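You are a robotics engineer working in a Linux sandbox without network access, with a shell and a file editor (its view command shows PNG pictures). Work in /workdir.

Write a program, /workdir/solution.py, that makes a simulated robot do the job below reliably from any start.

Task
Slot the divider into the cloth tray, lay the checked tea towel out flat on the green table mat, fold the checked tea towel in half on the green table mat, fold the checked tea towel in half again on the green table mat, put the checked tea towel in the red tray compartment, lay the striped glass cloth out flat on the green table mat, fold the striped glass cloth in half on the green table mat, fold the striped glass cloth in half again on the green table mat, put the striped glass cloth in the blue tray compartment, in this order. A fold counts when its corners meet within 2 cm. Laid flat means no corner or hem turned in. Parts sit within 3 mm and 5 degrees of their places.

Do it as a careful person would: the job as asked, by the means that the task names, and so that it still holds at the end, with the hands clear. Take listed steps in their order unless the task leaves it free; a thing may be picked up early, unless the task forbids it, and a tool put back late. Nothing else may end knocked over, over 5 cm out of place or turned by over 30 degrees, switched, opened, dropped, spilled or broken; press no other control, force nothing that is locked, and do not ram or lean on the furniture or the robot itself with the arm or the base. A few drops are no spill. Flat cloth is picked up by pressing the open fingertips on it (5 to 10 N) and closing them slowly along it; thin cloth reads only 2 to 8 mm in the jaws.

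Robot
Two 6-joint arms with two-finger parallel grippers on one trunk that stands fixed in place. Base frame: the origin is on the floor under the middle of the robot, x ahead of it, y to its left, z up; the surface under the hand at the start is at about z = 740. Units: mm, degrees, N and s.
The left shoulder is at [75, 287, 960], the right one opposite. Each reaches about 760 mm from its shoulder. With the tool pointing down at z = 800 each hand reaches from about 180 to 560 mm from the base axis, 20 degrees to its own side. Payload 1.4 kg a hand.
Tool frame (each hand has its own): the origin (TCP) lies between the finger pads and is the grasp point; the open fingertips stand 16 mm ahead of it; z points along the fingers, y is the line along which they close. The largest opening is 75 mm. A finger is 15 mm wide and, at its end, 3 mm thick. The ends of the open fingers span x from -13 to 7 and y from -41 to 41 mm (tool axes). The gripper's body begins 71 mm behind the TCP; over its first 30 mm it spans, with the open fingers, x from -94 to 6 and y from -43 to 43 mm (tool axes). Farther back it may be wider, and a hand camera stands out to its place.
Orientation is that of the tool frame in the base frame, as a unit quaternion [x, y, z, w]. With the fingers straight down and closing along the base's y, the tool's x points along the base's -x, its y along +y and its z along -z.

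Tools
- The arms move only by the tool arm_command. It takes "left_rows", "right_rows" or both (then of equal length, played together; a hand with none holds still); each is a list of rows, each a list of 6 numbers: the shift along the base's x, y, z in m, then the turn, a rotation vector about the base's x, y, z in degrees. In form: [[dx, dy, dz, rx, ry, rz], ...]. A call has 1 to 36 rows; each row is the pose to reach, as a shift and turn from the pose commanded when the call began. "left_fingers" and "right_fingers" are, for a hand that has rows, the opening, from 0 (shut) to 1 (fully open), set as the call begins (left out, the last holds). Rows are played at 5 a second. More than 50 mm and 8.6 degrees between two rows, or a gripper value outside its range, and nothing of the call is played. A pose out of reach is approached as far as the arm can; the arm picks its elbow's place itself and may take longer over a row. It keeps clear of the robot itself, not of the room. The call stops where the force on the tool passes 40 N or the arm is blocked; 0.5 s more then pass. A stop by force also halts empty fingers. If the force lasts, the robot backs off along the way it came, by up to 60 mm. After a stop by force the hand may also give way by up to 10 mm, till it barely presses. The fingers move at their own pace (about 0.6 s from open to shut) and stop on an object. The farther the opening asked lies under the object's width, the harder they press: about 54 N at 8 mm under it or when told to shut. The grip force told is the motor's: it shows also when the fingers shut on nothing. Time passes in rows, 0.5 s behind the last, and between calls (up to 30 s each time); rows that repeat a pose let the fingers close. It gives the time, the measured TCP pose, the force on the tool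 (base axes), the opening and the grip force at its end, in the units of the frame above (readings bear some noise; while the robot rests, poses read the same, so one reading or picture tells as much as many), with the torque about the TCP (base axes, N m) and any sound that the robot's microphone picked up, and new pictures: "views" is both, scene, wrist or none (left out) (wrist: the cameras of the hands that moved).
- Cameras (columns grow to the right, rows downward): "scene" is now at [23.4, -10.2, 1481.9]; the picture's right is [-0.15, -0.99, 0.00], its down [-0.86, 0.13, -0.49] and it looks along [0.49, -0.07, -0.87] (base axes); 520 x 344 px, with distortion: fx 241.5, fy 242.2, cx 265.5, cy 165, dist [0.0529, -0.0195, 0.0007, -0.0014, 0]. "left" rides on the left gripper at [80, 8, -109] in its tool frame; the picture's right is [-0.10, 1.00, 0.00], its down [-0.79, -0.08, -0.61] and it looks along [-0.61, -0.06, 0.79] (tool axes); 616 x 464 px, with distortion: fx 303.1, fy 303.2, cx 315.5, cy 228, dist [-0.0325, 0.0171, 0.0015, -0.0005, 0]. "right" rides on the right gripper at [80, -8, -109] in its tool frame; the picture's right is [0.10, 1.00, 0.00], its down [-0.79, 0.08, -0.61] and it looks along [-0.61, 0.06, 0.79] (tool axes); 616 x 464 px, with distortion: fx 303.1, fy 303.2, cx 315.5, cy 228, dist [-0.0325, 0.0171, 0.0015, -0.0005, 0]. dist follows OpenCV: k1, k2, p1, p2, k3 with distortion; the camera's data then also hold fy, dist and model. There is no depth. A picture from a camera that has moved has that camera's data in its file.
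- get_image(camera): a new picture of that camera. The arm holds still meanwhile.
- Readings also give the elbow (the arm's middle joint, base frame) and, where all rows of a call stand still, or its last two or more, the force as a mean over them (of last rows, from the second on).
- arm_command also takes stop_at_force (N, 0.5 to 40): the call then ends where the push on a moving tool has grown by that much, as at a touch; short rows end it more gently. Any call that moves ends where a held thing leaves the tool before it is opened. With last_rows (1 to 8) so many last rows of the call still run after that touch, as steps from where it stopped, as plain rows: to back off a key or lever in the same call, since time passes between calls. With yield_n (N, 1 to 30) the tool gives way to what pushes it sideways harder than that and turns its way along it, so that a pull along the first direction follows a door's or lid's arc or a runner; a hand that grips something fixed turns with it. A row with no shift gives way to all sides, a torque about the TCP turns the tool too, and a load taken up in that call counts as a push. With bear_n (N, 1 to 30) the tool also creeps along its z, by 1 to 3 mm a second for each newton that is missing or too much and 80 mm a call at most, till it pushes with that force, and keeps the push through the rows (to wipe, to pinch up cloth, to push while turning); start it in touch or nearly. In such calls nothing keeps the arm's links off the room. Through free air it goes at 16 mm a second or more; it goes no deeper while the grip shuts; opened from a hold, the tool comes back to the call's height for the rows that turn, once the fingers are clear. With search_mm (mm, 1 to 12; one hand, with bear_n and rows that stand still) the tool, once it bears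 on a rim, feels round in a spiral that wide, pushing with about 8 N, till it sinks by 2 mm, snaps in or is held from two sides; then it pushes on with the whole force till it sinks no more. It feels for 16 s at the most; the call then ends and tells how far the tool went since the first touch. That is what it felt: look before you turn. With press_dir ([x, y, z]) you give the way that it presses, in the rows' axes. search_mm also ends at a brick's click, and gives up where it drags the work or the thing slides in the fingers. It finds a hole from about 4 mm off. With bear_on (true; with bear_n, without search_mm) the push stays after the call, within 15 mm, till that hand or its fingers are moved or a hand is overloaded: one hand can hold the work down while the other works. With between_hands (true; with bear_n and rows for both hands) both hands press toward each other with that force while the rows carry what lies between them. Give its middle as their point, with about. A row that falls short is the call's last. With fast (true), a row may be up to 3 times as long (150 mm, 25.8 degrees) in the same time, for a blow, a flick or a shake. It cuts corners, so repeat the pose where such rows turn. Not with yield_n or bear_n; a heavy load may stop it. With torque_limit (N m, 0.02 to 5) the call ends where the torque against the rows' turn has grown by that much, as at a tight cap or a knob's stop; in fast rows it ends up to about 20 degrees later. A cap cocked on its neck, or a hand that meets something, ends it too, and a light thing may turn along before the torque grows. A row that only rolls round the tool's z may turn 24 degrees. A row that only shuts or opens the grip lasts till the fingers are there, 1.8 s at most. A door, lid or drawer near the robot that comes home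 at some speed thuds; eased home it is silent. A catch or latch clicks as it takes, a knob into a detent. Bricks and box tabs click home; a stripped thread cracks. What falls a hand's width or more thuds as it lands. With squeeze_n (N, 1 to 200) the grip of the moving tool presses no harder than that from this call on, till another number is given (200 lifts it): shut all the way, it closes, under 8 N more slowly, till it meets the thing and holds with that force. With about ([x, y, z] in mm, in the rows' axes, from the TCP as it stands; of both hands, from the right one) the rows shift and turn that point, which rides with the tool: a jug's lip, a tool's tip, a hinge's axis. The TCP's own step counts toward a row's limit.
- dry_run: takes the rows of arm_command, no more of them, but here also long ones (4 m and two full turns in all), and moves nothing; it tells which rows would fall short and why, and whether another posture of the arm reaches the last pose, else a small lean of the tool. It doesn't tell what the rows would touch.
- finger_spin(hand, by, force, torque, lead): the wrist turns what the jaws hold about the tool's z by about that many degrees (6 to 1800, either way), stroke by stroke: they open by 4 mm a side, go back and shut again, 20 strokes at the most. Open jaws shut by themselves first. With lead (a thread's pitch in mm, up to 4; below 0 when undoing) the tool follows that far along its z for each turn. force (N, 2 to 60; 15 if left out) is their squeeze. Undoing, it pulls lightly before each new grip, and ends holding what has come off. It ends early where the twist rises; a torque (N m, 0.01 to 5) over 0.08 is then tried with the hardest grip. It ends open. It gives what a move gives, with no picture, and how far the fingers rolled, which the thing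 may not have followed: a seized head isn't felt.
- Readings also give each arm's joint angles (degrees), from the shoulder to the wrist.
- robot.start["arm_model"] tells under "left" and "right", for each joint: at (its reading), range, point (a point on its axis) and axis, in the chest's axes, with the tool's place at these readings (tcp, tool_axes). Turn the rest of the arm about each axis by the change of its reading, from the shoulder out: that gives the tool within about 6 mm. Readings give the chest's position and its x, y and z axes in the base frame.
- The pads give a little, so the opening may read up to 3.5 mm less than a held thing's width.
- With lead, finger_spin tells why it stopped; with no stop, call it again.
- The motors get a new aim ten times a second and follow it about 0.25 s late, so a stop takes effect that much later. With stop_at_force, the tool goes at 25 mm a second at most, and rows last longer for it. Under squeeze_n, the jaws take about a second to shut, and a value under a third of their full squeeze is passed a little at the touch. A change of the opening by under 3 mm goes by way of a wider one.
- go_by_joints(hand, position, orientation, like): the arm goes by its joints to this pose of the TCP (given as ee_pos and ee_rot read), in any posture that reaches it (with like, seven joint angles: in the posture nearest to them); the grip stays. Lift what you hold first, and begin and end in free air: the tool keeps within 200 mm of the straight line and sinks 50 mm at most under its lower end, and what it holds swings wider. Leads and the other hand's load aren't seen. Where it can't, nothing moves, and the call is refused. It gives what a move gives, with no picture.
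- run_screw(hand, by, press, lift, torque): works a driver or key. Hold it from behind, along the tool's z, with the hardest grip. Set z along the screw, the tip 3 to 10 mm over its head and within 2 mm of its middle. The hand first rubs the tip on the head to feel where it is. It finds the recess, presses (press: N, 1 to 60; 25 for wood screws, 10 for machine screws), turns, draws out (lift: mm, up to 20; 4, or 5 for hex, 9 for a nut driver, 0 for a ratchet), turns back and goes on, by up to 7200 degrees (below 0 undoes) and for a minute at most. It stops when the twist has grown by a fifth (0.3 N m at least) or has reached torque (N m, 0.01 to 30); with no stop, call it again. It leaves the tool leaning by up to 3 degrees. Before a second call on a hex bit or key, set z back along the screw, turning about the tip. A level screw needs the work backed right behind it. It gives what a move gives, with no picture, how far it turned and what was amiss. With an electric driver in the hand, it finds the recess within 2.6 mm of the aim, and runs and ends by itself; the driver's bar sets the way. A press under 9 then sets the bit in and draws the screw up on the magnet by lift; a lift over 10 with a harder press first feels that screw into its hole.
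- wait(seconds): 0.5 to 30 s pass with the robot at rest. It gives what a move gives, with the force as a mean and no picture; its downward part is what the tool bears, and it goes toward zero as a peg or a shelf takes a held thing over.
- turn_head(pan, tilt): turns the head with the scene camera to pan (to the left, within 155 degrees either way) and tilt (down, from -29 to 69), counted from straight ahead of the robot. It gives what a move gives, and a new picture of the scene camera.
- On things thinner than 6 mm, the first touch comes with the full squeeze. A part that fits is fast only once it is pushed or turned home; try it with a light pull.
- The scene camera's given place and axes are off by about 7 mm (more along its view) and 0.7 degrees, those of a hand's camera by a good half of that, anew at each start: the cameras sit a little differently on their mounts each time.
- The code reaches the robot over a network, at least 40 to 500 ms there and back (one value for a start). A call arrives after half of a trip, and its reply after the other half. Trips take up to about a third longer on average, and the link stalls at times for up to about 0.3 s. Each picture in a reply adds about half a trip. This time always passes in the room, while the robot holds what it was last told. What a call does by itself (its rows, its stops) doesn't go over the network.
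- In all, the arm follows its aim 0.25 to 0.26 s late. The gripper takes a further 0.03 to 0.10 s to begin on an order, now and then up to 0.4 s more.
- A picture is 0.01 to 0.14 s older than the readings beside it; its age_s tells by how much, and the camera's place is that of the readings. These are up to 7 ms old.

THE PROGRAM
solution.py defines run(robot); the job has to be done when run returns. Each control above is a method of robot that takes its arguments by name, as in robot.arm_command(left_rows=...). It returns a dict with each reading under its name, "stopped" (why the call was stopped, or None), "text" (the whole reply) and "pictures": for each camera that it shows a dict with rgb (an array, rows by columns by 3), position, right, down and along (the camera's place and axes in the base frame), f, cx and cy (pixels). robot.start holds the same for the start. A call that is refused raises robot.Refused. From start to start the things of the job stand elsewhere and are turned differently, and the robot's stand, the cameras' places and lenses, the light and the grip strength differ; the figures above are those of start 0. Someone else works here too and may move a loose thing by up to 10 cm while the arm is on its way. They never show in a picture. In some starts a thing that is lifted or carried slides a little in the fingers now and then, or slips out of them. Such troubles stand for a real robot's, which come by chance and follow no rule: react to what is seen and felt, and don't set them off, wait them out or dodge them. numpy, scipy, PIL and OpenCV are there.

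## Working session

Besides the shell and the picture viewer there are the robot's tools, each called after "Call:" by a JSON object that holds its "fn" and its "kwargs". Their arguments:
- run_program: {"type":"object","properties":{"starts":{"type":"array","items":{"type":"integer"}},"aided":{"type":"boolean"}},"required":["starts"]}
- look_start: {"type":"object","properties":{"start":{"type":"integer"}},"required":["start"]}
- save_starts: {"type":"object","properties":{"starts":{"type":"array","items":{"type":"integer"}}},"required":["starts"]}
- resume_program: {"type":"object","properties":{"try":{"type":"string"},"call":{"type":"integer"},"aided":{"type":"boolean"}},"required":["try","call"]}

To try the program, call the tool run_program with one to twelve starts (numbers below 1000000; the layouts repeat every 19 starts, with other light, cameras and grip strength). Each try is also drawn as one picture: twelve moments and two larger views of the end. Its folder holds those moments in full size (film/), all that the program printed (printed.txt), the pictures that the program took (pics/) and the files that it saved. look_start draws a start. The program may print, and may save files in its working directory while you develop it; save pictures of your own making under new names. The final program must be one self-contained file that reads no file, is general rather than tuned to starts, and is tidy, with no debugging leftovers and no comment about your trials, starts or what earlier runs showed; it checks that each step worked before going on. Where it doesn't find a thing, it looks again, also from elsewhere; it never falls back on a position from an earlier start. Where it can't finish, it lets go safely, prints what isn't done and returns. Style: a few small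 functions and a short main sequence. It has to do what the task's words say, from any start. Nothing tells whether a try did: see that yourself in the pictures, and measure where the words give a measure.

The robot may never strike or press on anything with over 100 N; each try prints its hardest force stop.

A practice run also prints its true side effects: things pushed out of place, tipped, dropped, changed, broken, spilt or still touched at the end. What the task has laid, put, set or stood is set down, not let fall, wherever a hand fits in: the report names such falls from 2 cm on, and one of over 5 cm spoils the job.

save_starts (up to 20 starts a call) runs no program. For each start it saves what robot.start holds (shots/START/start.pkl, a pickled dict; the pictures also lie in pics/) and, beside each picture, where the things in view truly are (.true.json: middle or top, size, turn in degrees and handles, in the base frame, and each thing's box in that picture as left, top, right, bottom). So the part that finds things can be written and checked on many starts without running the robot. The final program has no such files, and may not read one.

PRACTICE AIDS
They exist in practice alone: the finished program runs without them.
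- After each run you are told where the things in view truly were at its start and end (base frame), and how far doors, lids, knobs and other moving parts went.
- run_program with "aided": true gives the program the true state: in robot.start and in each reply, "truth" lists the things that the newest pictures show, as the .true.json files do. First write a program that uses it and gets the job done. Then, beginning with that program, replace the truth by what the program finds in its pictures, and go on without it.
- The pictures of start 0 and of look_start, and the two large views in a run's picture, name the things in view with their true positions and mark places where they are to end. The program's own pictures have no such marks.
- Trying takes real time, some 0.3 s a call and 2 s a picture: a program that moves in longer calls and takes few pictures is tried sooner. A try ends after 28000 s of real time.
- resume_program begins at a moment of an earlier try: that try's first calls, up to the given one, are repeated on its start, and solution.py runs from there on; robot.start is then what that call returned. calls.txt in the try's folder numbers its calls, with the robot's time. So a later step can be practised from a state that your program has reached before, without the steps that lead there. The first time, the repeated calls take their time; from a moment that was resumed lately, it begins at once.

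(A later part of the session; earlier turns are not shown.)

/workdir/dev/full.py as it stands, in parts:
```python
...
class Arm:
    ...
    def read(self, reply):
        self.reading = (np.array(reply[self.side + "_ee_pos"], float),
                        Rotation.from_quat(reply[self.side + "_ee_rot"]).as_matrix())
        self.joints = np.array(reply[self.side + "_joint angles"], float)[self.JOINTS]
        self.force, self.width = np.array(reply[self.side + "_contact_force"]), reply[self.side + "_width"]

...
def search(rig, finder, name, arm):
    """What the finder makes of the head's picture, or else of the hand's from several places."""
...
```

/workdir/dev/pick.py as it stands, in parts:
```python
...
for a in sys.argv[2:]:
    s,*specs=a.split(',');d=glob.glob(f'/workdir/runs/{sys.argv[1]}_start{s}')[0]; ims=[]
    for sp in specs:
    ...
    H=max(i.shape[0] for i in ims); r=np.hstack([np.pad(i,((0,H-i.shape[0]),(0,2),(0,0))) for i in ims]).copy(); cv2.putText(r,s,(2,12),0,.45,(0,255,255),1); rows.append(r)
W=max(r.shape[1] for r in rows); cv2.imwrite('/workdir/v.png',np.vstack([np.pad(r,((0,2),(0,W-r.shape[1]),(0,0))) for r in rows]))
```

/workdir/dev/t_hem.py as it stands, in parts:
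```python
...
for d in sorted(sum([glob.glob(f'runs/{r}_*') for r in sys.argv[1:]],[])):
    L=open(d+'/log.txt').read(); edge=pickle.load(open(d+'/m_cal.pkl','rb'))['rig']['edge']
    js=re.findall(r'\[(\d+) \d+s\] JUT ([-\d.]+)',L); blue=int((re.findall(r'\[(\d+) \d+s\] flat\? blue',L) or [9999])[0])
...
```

Call:
{"fn": "run_program", "kwargs": {"starts": [228,229,230,231,232,234,236,238,240,242,244,246]}}

```text
start 228: the program ran to its end; ended at 1087 s after 512 calls; force stops 0; side effects: none; picture: runs/086_start228/film.png
truly, at the start (base frame, mm): cloth tray middle [504.0, -421.0, 760.0], turned -90.0 degrees; tray divider middle [436.0, -261.0, 766.0], turned 0.0 degrees; checked tea towel middle [607.0, 301.0, 754.0]; green table mat top [575.0, -30.0, 741.0], turned -90.0 degrees; red tray compartment top [602.0, -421.0, 746.0], turned -90.0 degrees; striped glass cloth middle [398.0, 305.0, 750.0]; blue tray compartment top [406.0, -421.0, 746.0], turned -90.0 degrees; lemon curd jar middle [385.0, -660.0, 766.0], turned -90.0 degrees; plum jam jar middle [375.0, -755.0, 766.0], turned -90.0 degrees; shortbread box middle [505.0, -660.0, 756.0], turned 3.0 degrees; fudge box middle [490.0, -750.0, 755.0], turned -4.0 degrees
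truly, at the end (base frame, mm): cloth tray middle [504.0, -421.0, 760.0], turned -90.0 degrees; tray divider middle [504.0, -420.0, 772.0], turned -90.0 degrees; checked tea towel middle [609.0, -416.0, 752.0]; green table mat top [575.0, -30.0, 741.0], turned -90.0 degrees; red tray compartment top [602.0, -421.0, 746.0], turned -90.0 degrees; striped glass cloth middle [408.0, -423.0, 752.0]; blue tray compartment top [406.0, -421.0, 746.0], turned -90.0 degrees; lemon curd jar middle [385.0, -660.0, 766.0], turned -90.0 degrees; plum jam jar middle [375.0, -755.0, 766.0], turned -90.0 degrees; shortbread box middle [505.0, -660.0, 756.0], turned 3.0 degrees; fudge box middle [490.0, -750.0, 755.0], turned -4.0 degrees
truly, parts that move: brown carton left top flap turns from 90 (shut) to 0 (open) degrees: 0 at the start, 0 to 0 on the way, 0 at the end; brown carton left wall turns from 90 (shut) to 0 (open) degrees: 2 at the start, 2 to 2 on the way, 2 at the end
draw_in: the fingers catch only some of the layers
fold_at_edge: a corner has slipped

start 229: the program ran to its end; ended at 765 s after 420 calls; force stops 0; side effects: none; picture: runs/086_start229/film.png
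truly, at the start (base frame, mm): cloth tray middle [502.0, -422.0, 760.0], turned -91.0 degrees; tray divider middle [465.0, -266.0, 766.0], turned -2.0 degrees; checked tea towel middle [607.0, 301.0, 754.0]; green table mat top [575.0, -30.0, 741.0], turned -90.0 degrees; red tray compartment top [600.0, -423.0, 746.0], turned -91.0 degrees; striped glass cloth middle [397.0, 305.0, 750.0]; blue tray compartment top [404.0, -420.0, 746.0], turned -91.0 degrees; lemon curd jar middle [385.0, -660.0, 766.0], turned -90.0 degrees; plum jam jar middle [375.0, -755.0, 766.0], turned -90.0 degrees; shortbread box middle [505.0, -660.0, 756.0], turned 3.0 degrees
truly, at the end (base frame, mm): cloth tray middle [502.0, -422.0, 760.0], turned -91.0 degrees; tray divider middle [503.0, -422.0, 772.0], turned -91.0 degrees; checked tea towel middle [605.0, -418.0, 751.0]; green table mat top [575.0, -30.0, 741.0], turned -90.0 degrees; red tray compartment top [600.0, -423.0, 746.0], turned -91.0 degrees; striped glass cloth middle [399.0, -419.0, 752.0]; blue tray compartment top [404.0, -420.0, 746.0], turned -91.0 degrees; lemon curd jar middle [385.0, -660.0, 766.0], turned -90.0 degrees; plum jam jar middle [375.0, -755.0, 766.0], turned -90.0 degrees; shortbread box middle [505.0, -660.0, 756.0], turned 3.0 degrees; fudge box middle [490.0, -750.0, 755.0], turned -4.0 degrees
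truly, parts that move: brown carton left top flap turns from 90 (shut) to 0 (open) degrees: 0 at the start, 0 to 0 on the way, 0 at the end; brown carton left wall turns from 90 (shut) to 0 (open) degrees: 2 at the start, 2 to 2 on the way, 2 at the end

start 230: the program ran to its end; ended at 1950 s after 1034 calls; force stops 18, the hardest at 40 N; side effects: none; picture: runs/086_start230/film.png
truly, at the start (base frame, mm): cloth tray middle [505.0, -430.0, 760.0], turned -90.0 degrees; tray divider middle [456.0, -263.0, 766.0], turned 2.0 degrees; checked tea towel middle [607.0, 301.0, 754.0]; green table mat top [575.0, -30.0, 741.0], turned -90.0 degrees; red tray compartment top [603.0, -430.0, 746.0], turned -90.0 degrees; striped glass cloth middle [397.0, 305.0, 750.0]; blue tray compartment top [407.0, -430.0, 746.0], turned -90.0 degrees
truly, at the end (base frame, mm): cloth tray middle [506.0, -437.0, 760.0], turned -88.0 degrees; tray divider middle [506.0, -437.0, 772.0], turned -89.0 degrees; checked tea towel middle [607.0, -412.0, 751.0]; green table mat top [575.0, -30.0, 741.0], turned -90.0 degrees; red tray compartment top [604.0, -434.0, 746.0], turned -88.0 degrees; striped glass cloth middle [434.0, -58.0, 744.0]; blue tray compartment top [408.0, -440.0, 746.0], turned -88.0 degrees; lemon curd jar middle [385.0, -660.0, 766.0], turned -90.0 degrees; plum jam jar middle [375.0, -755.0, 766.0], turned -90.0 degrees; shortbread box middle [505.0, -660.0, 756.0], turned 3.0 degrees; fudge box middle [490.0, -750.0, 755.0], turned -4.0 degrees
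truly, parts that move: brown carton left top flap turns from 90 (shut) to 0 (open) degrees: 0 at the start, 0 to 0 on the way, 0 at the end; brown carton left wall turns from 90 (shut) to 0 (open) degrees: 2 at the start, 2 to 2 on the way, 2 at the end
ther arm); the commanded pose is now the measured one
smooth: stopped in row 6 (right hand): the force on the tool passed its limit at 40 N (the readings are from after the stop); the commanded pose is now the measured one
hang: out of reach
smooth: out of reach
smooth: out of reach
smooth: stopped in row 14 (left hand): the arm was blocked (arm near the other arm); the commanded pose is now the measured one
smooth: stopped in row 14 (left hand): the arm was blocked (arm near the other arm); the commanded pose is now the measured one
hang: stopped in row 14 (left hand): the arm was blocked (arm near the other arm); the commanded pose is now the measured one
smooth: stopped in row 16 (right hand): the arm was blocked (forearm on the other arm); the commanded pose is now the measured one
smooth: out of reach
smooth: stopped in row 14 (left hand): the arm was blocked (arm near the other arm); the commanded pose is now the measured one
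smooth: stopped in row 14 (left hand): the arm was blocked (arm near the other arm); the commanded pose is now the measured one
hang: out of reach
smooth: out of reach
smooth: stopped in row 16 (right hand): the arm was blocked (forearm on the other arm); the commanded pose is now the measured one
smooth: stopped in row 14 (left hand): the arm was blocked (arm near the other arm); the commanded pose is now the measured one
smooth: stopped in row 14 (left hand): the arm was blocked (arm near the other arm); the commanded pose is now the measured one
hang: stopped in row 14 (left hand): the arm was blocked (arm near the other arm); the commanded pose is now the measured one
smooth: stopped in row 16 (left hand): the arm was blocked (arm near the other arm); the commanded pose is now the measured one
smooth: stopped in row 16 (right hand): the arm was blocked (forearm on the other arm); the commanded pose is now the measured one
smooth: stopped in row 14 (left hand): the arm was blocked (arm near the other arm); the commanded pose is now the measured one
smooth: stopped in row 14 (left hand): the arm was blocked (arm near the other arm); the commanded pose is now the measured one
hang: out of reach
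smooth: out of reach
smooth: stopped in row 16 (right hand): the arm was blocked (forearm on the other arm); the commanded pose is now the measured one
smooth: stopped in row 14 (left hand): the arm was blocked (arm near the other arm); the commanded pose is now the measured one
Not done: the striped glass cloth (it would not lie flat).

start 231: the program ran to its end; ended at 711 s after 412 calls; force stops 0; side effects: none; picture: runs/086_start231/film.png
truly, at the start (base frame, mm): cloth tray middle [505.0, -430.0, 760.0], turned -90.0 degrees; tray divider middle [501.0, -266.0, 766.0], turned -2.0 degrees; checked tea towel middle [607.0, 301.0, 754.0]; green table mat top [575.0, -30.0, 741.0], turned -90.0 degrees; red tray compartment top [603.0, -430.0, 746.0], turned -90.0 degrees; striped glass cloth middle [398.0, 305.0, 750.0]; blue tray compartment top [407.0, -430.0, 746.0], turned -90.0 degrees; lemon curd jar middle [385.0, -660.0, 766.0], turned -90.0 degrees; plum jam jar middle [375.0, -755.0, 766.0], turned -90.0 degrees; shortbread box middle [505.0, -660.0, 756.0], turned 3.0 degrees; fudge box middle [490.0, -750.0, 755.0], turned -4.0 degrees; brown carton left bottom flap middle [400.0, -905.0, 748.0], turned to 0.0 degrees (shut 90.0, open 0.0)
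truly, at the end (base frame, mm): cloth tray middle [505.0, -430.0, 760.0], turned -90.0 degrees; tray divider middle [505.0, -429.0, 772.0], turned -90.0 degrees; checked tea towel middle [612.0, -431.0, 751.0]; green table mat top [575.0, -30.0, 741.0], turned -90.0 degrees; red tray compartment top [603.0, -430.0, 746.0], turned -90.0 degrees; striped glass cloth middle [409.0, -436.0, 752.0]; blue tray compartment top [407.0, -430.0, 746.0], turned -90.0 degrees; lemon curd jar middle [385.0, -660.0, 766.0], turned -90.0 degrees; plum jam jar middle [375.0, -755.0, 766.0], turned -90.0 degrees; shortbread box middle [505.0, -660.0, 756.0], turned 3.0 degrees; fudge box middle [490.0, -750.0, 755.0], turned -4.0 degrees
truly, parts that move: brown carton left bottom flap turns from 90 (shut) to 0 (open) degrees: 0 at the start, 0 to 0 on the way, 0 at the end; brown carton left top flap turns from 90 (shut) to 0 (open) degrees: 0 at the start, 0 to 0 on the way, 0 at the end; brown carton left wall turns from 90 (shut) to 0 (open) degrees: 2 at the start, 2 to 2 on the way, 2 at the end

start 232: the program ran to its end; ended at 722 s after 403 calls; force stops 0; side effects: none; picture: runs/086_start232/film.png
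truly, at the start (base frame, mm): cloth tray middle [499.0, -427.0, 760.0], turned -89.0 degrees; tray divider middle [570.0, -261.0, 766.0], turned -1.0 degrees; checked tea towel middle [607.0, 301.0, 754.0]; green table mat top [575.0, -30.0, 741.0], turned -90.0 degrees; red tray compartment top [597.0, -425.0, 746.0], turned -89.0 degrees; striped glass cloth middle [398.0, 305.0, 750.0]; blue tray compartment top [401.0, -428.0, 746.0], turned -89.0 degrees; lemon curd jar middle [385.0, -660.0, 766.0], turned -90.0 degrees; plum jam jar middle [375.0, -755.0, 766.0], turned -90.0 degrees; shortbread box middle [505.0, -660.0, 756.0], turned 3.0 degrees; fudge box middle [490.0, -750.0, 755.0], turned -4.0 degrees
truly, at the end (base frame, mm): cloth tray middle [499.0, -427.0, 760.0], turned -89.0 degrees; tray divider middle [499.0, -426.0, 772.0], turned -89.0 degrees; checked tea towel middle [606.0, -421.0, 751.0]; green table mat top [575.0, -30.0, 741.0], turned -90.0 degrees; red tray compartment top [597.0, -425.0, 746.0], turned -89.0 degrees; striped glass cloth middle [397.0, -431.0, 752.0]; blue tray compartment top [401.0, -428.0, 746.0], turned -89.0 degrees; lemon curd jar middle [385.0, -660.0, 766.0], turned -90.0 degrees; plum jam jar middle [375.0, -755.0, 766.0], turned -90.0 degrees; shortbread box middle [505.0, -660.0, 756.0], turned 3.0 degrees; fudge box middle [490.0, -750.0, 755.0], turned -4.0 degrees
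truly, parts that move: brown carton left top flap turns from 90 (shut) to 0 (open) degrees: 0 at the start, 0 to 0 on the way, 0 at the end; brown carton left wall turns from 90 (shut) to 0 (open) degrees: 2 at the start, 2 to 2 on the way, 2 at the end
insert_divider: the divider's end rests on the rim

start 234: the program ran to its end; ended at 1222 s after 580 calls; force stops 1, the hardest at 40 N; side effects: none; picture: runs/086_start234/film.png
truly, at the start (base frame, mm): cloth tray middle [505.0, -422.0, 760.0], turned -91.0 degrees; tray divider middle [475.0, -267.0, 766.0], turned 0.0 degrees; checked tea towel middle [607.0, 301.0, 754.0]; green table mat top [575.0, -30.0, 741.0], turned -90.0 degrees; red tray compartment top [603.0, -424.0, 746.0], turned -91.0 degrees; striped glass cloth middle [398.0, 305.0, 750.0]; blue tray compartment top [407.0, -419.0, 746.0], turned -91.0 degrees; lemon curd jar middle [385.0, -660.0, 766.0], turned -90.0 degrees; plum jam jar middle [375.0, -755.0, 766.0], turned -90.0 degrees; shortbread box middle [505.0, -660.0, 756.0], turned 3.0 degrees; fudge box middle [490.0, -750.0, 755.0], turned -4.0 degrees
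truly, at the end (base frame, mm): cloth tray middle [505.0, -424.0, 760.0], turned -91.0 degrees; tray divider middle [505.0, -423.0, 772.0], turned -91.0 degrees; checked tea towel middle [478.0, -47.0, 745.0]; green table mat top [575.0, -30.0, 741.0], turned -90.0 degrees; red tray compartment top [603.0, -426.0, 746.0], turned -91.0 degrees; striped glass cloth middle [398.0, 304.0, 750.0]; blue tray compartment top [407.0, -422.0, 746.0], turned -91.0 degrees; lemon curd jar middle [385.0, -660.0, 766.0], turned -90.0 degrees; plum jam jar middle [375.0, -755.0, 766.0], turned -90.0 degrees; shortbread box middle [505.0, -660.0, 756.0], turned 3.0 degrees; fudge box middle [490.0, -750.0, 755.0], turned -4.0 degrees
fold_at_edge: the hem will not lie along the table's edge
fold_at_edge: a corner has slipped
fold_at_edge: the hem will not lie along the table's edge
hang: a spot on the cloth is out of reach
smooth: stopped in row 1 (left hand): the arm was blocked (arm near the other arm); the commanded pose is now the measured one
smooth: out of reach
hang: stopped in row 2 (left hand): the force on the tool passed its limit at 40 N (the readings are from after the stop); the commanded pose is now the measured one
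Not done: the checked tea towel, the striped glass cloth (it would not lie flat).

start 236: the program ran to its end; ended at 1045 s after 550 calls; force stops 0; side effects: none; picture: runs/086_start236/film.png
truly, at the start (base frame, mm): cloth tray middle [573.0, -420.0, 760.0], turned -90.0 degrees; tray divider middle [467.0, -271.0, 766.0], turned 0.0 degrees; checked tea towel middle [607.0, 301.0, 754.0]; green table mat top [575.0, -30.0, 741.0], turned -90.0 degrees; red tray compartment top [671.0, -420.0, 746.0], turned -90.0 degrees; striped glass cloth middle [397.0, 305.0, 750.0]; blue tray compartment top [475.0, -421.0, 746.0], turned -90.0 degrees; lemon curd jar middle [385.0, -660.0, 766.0], turned -90.0 degrees; plum jam jar middle [375.0, -755.0, 766.0], turned -90.0 degrees; shortbread box middle [505.0, -660.0, 756.0], turned 3.0 degrees; fudge box middle [490.0, -750.0, 755.0], turned -4.0 degrees
truly, at the end (base frame, mm): cloth tray middle [573.0, -420.0, 760.0], turned -90.0 degrees; tray divider middle [573.0, -420.0, 772.0], turned -90.0 degrees; checked tea towel middle [675.0, -424.0, 752.0]; green table mat top [575.0, -30.0, 741.0], turned -90.0 degrees; red tray compartment top [671.0, -420.0, 746.0], turned -90.0 degrees; striped glass cloth middle [484.0, -31.0, 745.0]; blue tray compartment top [475.0, -421.0, 746.0], turned -90.0 degrees; lemon curd jar middle [385.0, -660.0, 766.0], turned -90.0 degrees; plum jam jar middle [375.0, -755.0, 766.0], turned -90.0 degrees; shortbread box middle [505.0, -660.0, 756.0], turned 3.0 degrees; fudge box middle [490.0, -750.0, 755.0], turned -4.0 degrees
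truly, parts that move: brown carton left top flap turns from 90 (shut) to 0 (open) degrees: 0 at the start, 0 to 0 on the way, 0 at the end; brown carton front top flap turns from 90 (shut) to 0 (open) degrees: 0 at the start, 0 to 0 on the way, 0 at the end; brown carton left wall turns from 90 (shut) to 0 (open) degrees: 2 at the start, 2 to 2 on the way, 2 at the end
hang: the fingers catch too little cloth
Not done: the striped glass cloth (it would not lie flat).

start 238: the program ran to its end; ended at 849 s after 446 calls; force stops 0; side effects: none; picture: runs/086_start238/film.png
truly, at the start (base frame, mm): cloth tray middle [544.0, -428.0, 760.0], turned -89.0 degrees; tray divider middle [487.0, -264.0, 766.0], turned 3.0 degrees; checked tea towel middle [607.0, 301.0, 754.0]; green table mat top [575.0, -30.0, 741.0], turned -90.0 degrees; red tray compartment top [642.0, -427.0, 746.0], turned -89.0 degrees; striped glass cloth middle [398.0, 305.0, 750.0]; blue tray compartment top [446.0, -430.0, 746.0], turned -89.0 degrees; lemon curd jar middle [385.0, -660.0, 766.0], turned -90.0 degrees; plum jam jar middle [375.0, -755.0, 766.0], turned -90.0 degrees; shortbread box middle [505.0, -660.0, 756.0], turned 3.0 degrees; fudge box middle [490.0, -750.0, 755.0], turned -4.0 degrees; brown carton left bottom flap middle [400.0, -905.0, 748.0], turned to 0.0 degrees (shut 90.0, open 0.0)
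truly, at the end (base frame, mm): cloth tray middle [544.0, -428.0, 760.0], turned -89.0 degrees; tray divider middle [544.0, -428.0, 772.0], turned -89.0 degrees; checked tea towel middle [649.0, -424.0, 751.0]; green table mat top [575.0, -30.0, 741.0], turned -90.0 degrees; red tray compartment top [642.0, -427.0, 746.0], turned -89.0 degrees; striped glass cloth middle [446.0, -435.0, 752.0]; blue tray compartment top [446.0, -430.0, 746.0], turned -89.0 degrees; lemon curd jar middle [385.0, -660.0, 766.0], turned -90.0 degrees; plum jam jar middle [375.0, -755.0, 766.0], turned -90.0 degrees; shortbread box middle [505.0, -660.0, 756.0], turned 3.0 degrees; fudge box middle [490.0, -750.0, 755.0], turned -4.0 degrees
truly, parts that move: brown carton left bottom flap turns from 90 (shut) to 0 (open) degrees: 0 at the start, 0 to 0 on the way, 0 at the end; brown carton left top flap turns from 90 (shut) to 0 (open) degrees: 0 at the start, 0 to 0 on the way, 0 at the end; brown carton left wall turns from 90 (shut) to 0 (open) degrees: 2 at the start, 2 to 2 on the way, 2 at the end

start 240: the program ran to its end; ended at 813 s after 431 calls; force stops 0; side effects: none; picture: runs/086_start240/film.png
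truly, at the start (base frame, mm): cloth tray middle [505.0, -430.0, 760.0], turned -90.0 degrees; tray divider middle [456.0, -270.0, 766.0], turned 3.0 degrees; checked tea towel middle [607.0, 301.0, 754.0]; green table mat top [575.0, -30.0, 741.0], turned -90.0 degrees; red tray compartment top [603.0, -430.0, 746.0], turned -90.0 degrees; striped glass cloth middle [398.0, 305.0, 750.0]; blue tray compartment top [407.0, -430.0, 746.0], turned -90.0 degrees
truly, at the end (base frame, mm): cloth tray middle [505.0, -430.0, 760.0], turned -90.0 degrees; tray divider middle [505.0, -429.0, 772.0], turned -90.0 degrees; checked tea towel middle [611.0, -429.0, 750.0]; green table mat top [575.0, -30.0, 741.0], turned -90.0 degrees; red tray compartment top [603.0, -430.0, 746.0], turned -90.0 degrees; striped glass cloth middle [400.0, -428.0, 752.0]; blue tray compartment top [407.0, -430.0, 746.0], turned -90.0 degrees; lemon curd jar middle [385.0, -660.0, 766.0], turned -90.0 degrees; plum jam jar middle [375.0, -755.0, 766.0], turned -90.0 degrees; shortbread box middle [505.0, -660.0, 756.0], turned 3.0 degrees; fudge box middle [490.0, -750.0, 755.0], turned -4.0 degrees
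truly, parts that move: brown carton left top flap turns from 90 (shut) to 0 (open) degrees: 0 at the start, 0 to 0 on the way, 0 at the end; brown carton left wall turns from 90 (shut) to 0 (open) degrees: 2 at the start, 2 to 2 on the way, 2 at the end

start 242: the program ran to its end; ended at 797 s after 416 calls; force stops 0; side effects: none; picture: runs/086_start242/film.png
truly, at the start (base frame, mm): cloth tray middle [529.0, -422.0, 760.0], turned -92.0 degrees; tray divider middle [475.0, -267.0, 766.0], turned 0.0 degrees; checked tea towel middle [607.0, 301.0, 754.0]; green table mat top [575.0, -30.0, 741.0], turned -90.0 degrees; red tray compartment top [627.0, -425.0, 746.0], turned -92.0 degrees; striped glass cloth middle [398.0, 305.0, 750.0]; blue tray compartment top [431.0, -419.0, 746.0], turned -92.0 degrees; lemon curd jar middle [385.0, -660.0, 766.0], turned -90.0 degrees; plum jam jar middle [375.0, -755.0, 766.0], turned -90.0 degrees; shortbread box middle [505.0, -660.0, 756.0], turned 3.0 degrees; fudge box middle [490.0, -750.0, 755.0], turned -4.0 degrees
truly, at the end (base frame, mm): cloth tray middle [529.0, -422.0, 760.0], turned -92.0 degrees; tray divider middle [529.0, -422.0, 772.0], turned -92.0 degrees; checked tea towel middle [628.0, -439.0, 751.0]; green table mat top [575.0, -30.0, 741.0], turned -90.0 degrees; red tray compartment top [627.0, -426.0, 746.0], turned -92.0 degrees; striped glass cloth middle [430.0, -422.0, 752.0]; blue tray compartment top [431.0, -419.0, 746.0], turned -92.0 degrees; lemon curd jar middle [385.0, -660.0, 766.0], turned -90.0 degrees; plum jam jar middle [375.0, -755.0, 766.0], turned -90.0 degrees; shortbread box middle [505.0, -660.0, 756.0], turned 3.0 degrees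; fudge box middle [490.0, -750.0, 755.0], turned -4.0 degrees
truly, parts that move: brown carton left top flap turns from 90 (shut) to 0 (open) degrees: 0 at the start, 0 to 0 on the way, 0 at the end; brown carton left wall turns from 90 (shut) to 0 (open) degrees: 2 at the start, 2 to 2 on the way, 2 at the end
turn_round: out of reach

start 244: the program ran to its end; ended at 849 s after 460 calls; force stops 0; side effects: none; picture: runs/086_start244/film.png
truly, at the start (base frame, mm): cloth tray middle [505.0, -430.0, 760.0], turned -90.0 degrees; tray divider middle [450.0, -275.0, 766.0], turned 1.0 degrees; checked tea towel middle [607.0, 301.0, 754.0]; green table mat top [575.0, -30.0, 741.0], turned -90.0 degrees; red tray compartment top [603.0, -430.0, 746.0], turned -90.0 degrees; striped glass cloth middle [398.0, 305.0, 750.0]; blue tray compartment top [407.0, -430.0, 746.0], turned -90.0 degrees
truly, at the end (base frame, mm): cloth tray middle [505.0, -430.0, 760.0], turned -90.0 degrees; tray divider middle [505.0, -430.0, 772.0], turned -90.0 degrees; checked tea towel middle [600.0, -432.0, 751.0]; green table mat top [575.0, -30.0, 741.0], turned -90.0 degrees; red tray compartment top [603.0, -430.0, 746.0], turned -90.0 degrees; striped glass cloth middle [404.0, -432.0, 751.0]; blue tray compartment top [407.0, -430.0, 746.0], turned -90.0 degrees; lemon curd jar middle [385.0, -660.0, 766.0], turned -90.0 degrees; plum jam jar middle [375.0, -755.0, 766.0], turned -90.0 degrees; shortbread box middle [505.0, -660.0, 756.0], turned 3.0 degrees; fudge box middle [490.0, -750.0, 755.0], turned -4.0 degrees
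truly, parts that move: brown carton left top flap turns from 90 (shut) to 0 (open) degrees: 0 at the start, 0 to 0 on the way, 0 at the end; brown carton left wall turns from 90 (shut) to 0 (open) degrees: 2 at the start, 2 to 2 on the way, 2 at the end

start 246: the program ran to its end; ended at 968 s after 533 calls; force stops 0; side effects: none; picture: runs/086_start246/film.png
truly, at the start (base frame, mm): cloth tray middle [505.0, -430.0, 760.0], turned -90.0 degrees; tray divider middle [538.0, -266.0, 766.0], turned -1.0 degrees; checked tea towel middle [607.0, 301.0, 754.0]; green table mat top [575.0, -30.0, 741.0], turned -90.0 degrees; red tray compartment top [603.0, -430.0, 746.0], turned -90.0 degrees; striped glass cloth middle [397.0, 305.0, 750.0]; blue tray compartment top [407.0, -430.0, 746.0], turned -90.0 degrees; lemon curd jar middle [385.0, -660.0, 766.0], turned -90.0 degrees; plum jam jar middle [375.0, -755.0, 766.0], turned -90.0 degrees; shortbread box middle [505.0, -660.0, 756.0], turned 3.0 degrees; fudge box middle [490.0, -750.0, 755.0], turned -4.0 degrees
truly, at the end (base frame, mm): cloth tray middle [505.0, -430.0, 760.0], turned -90.0 degrees; tray divider middle [505.0, -429.0, 772.0], turned -90.0 degrees; checked tea towel middle [600.0, -420.0, 751.0]; green table mat top [575.0, -30.0, 741.0], turned -90.0 degrees; red tray compartment top [603.0, -430.0, 746.0], turned -90.0 degrees; striped glass cloth middle [472.0, -45.0, 744.0]; blue tray compartment top [407.0, -430.0, 746.0], turned -90.0 degrees; lemon curd jar middle [385.0, -660.0, 766.0], turned -90.0 degrees; plum jam jar middle [375.0, -755.0, 766.0], turned -90.0 degrees; shortbread box middle [505.0, -660.0, 756.0], turned 3.0 degrees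; fudge box middle [490.0, -750.0, 755.0], turned -4.0 degrees
truly, parts that move: brown carton left top flap turns from 90 (shut) to 0 (open) degrees: 0 at the start, 0 to 0 on the way, 0 at the end; brown carton left wall turns from 90 (shut) to 0 (open) degrees: 2 at the start, 2 to 2 on the way, 2 at the end; brown carton front top flap turns from 90 (shut) to 0 (open) degrees: 0 at the start, 0 to 0 on the way, 0 at the end
Not done: the striped glass cloth (it would not lie flat).
```

```bash
cd /workdir; cat > dev/seq.py <<'E'
import cv2,glob,numpy as np,re,sys
# seq.py RUN start:fromregex:count[:skip] ... rows of the head's plan pictures with the step that followed
rows=[]
for a in sys.argv[2:]:
    s,rx,n,*skip=a.split(':'); d=glob.glob(f'/workdir/runs/{sys.argv[1]}_start{s}')[0]; L=open(d+'/log.txt').read().split('\n')
    c0=next(int(l[1:].split()[0]) for l in L if re.search(rx,l)); fs=[f for f in sorted(glob.glob(d+'/x_*_top.png'),key=lambda f:int(f.split('x_')[-1].split('_')[0])) if int(f.split('x_')[-1].split('_')[0])>=c0]
    fs=fs[int(skip[0]) if skip else 0:][:int(n)]; ims=[]
    for f in fs:
        c=int(f.split('x_')[-1].split('_')[0]); im=cv2.resize(cv2.imread(f)[40:,40:],None,fx=.57,fy=.57,interpolation=cv2.INTER_AREA)
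        nxt=next((m[2] for l in L if (m:=re.match(r'\[(\d+) \S+   \. (\w+)',l)) and int(m[1])>c and m[2] not in('touch','pinch','see')),'')
        cv2.putText(im,f'{s} {c} {nxt}',(2,12),0,.42,(0,255,255),1); ims.append(im)
    while len(ims)%10: ims.append(ims[0]*0)
    rows+=[np.hstack(ims[i:i+10]) for i in range(0,len(ims),10)]
cv2.imwrite('/workdir/v.png',np.vstack(rows))
E
python3 dev/seq.py 086 '230:flat. blue:20' '236:flat. blue:20' '246:flat. blue:20' '234:MARK flatred:20'; for d in runs/086*; do echo ${d##*start} red $(grep -c "flat? red" $d/log.txt) blue $(grep -c "flat? blue" $d/log.txt) hangs $(grep -c "\. unpinch" $d/log.txt); done
```

```text
228 red 9 blue 8 hangs 4
229 red 5 blue 3 hangs 0
230 red 41 blue 31 hangs 8
231 red 6 blue 3 hangs 0
232 red 4 blue 5 hangs 0
234 red 36 blue 0 hangs 10
236 red 11 blue 28 hangs 10
238 red 7 blue 9 hangs 4
240 red 4 blue 8 hangs 2
242 red 5 blue 3 hangs 0
244 red 10 blue 7 hangs 4
246 red 8 blue 28 hangs 12
```

View /workdir/v.png

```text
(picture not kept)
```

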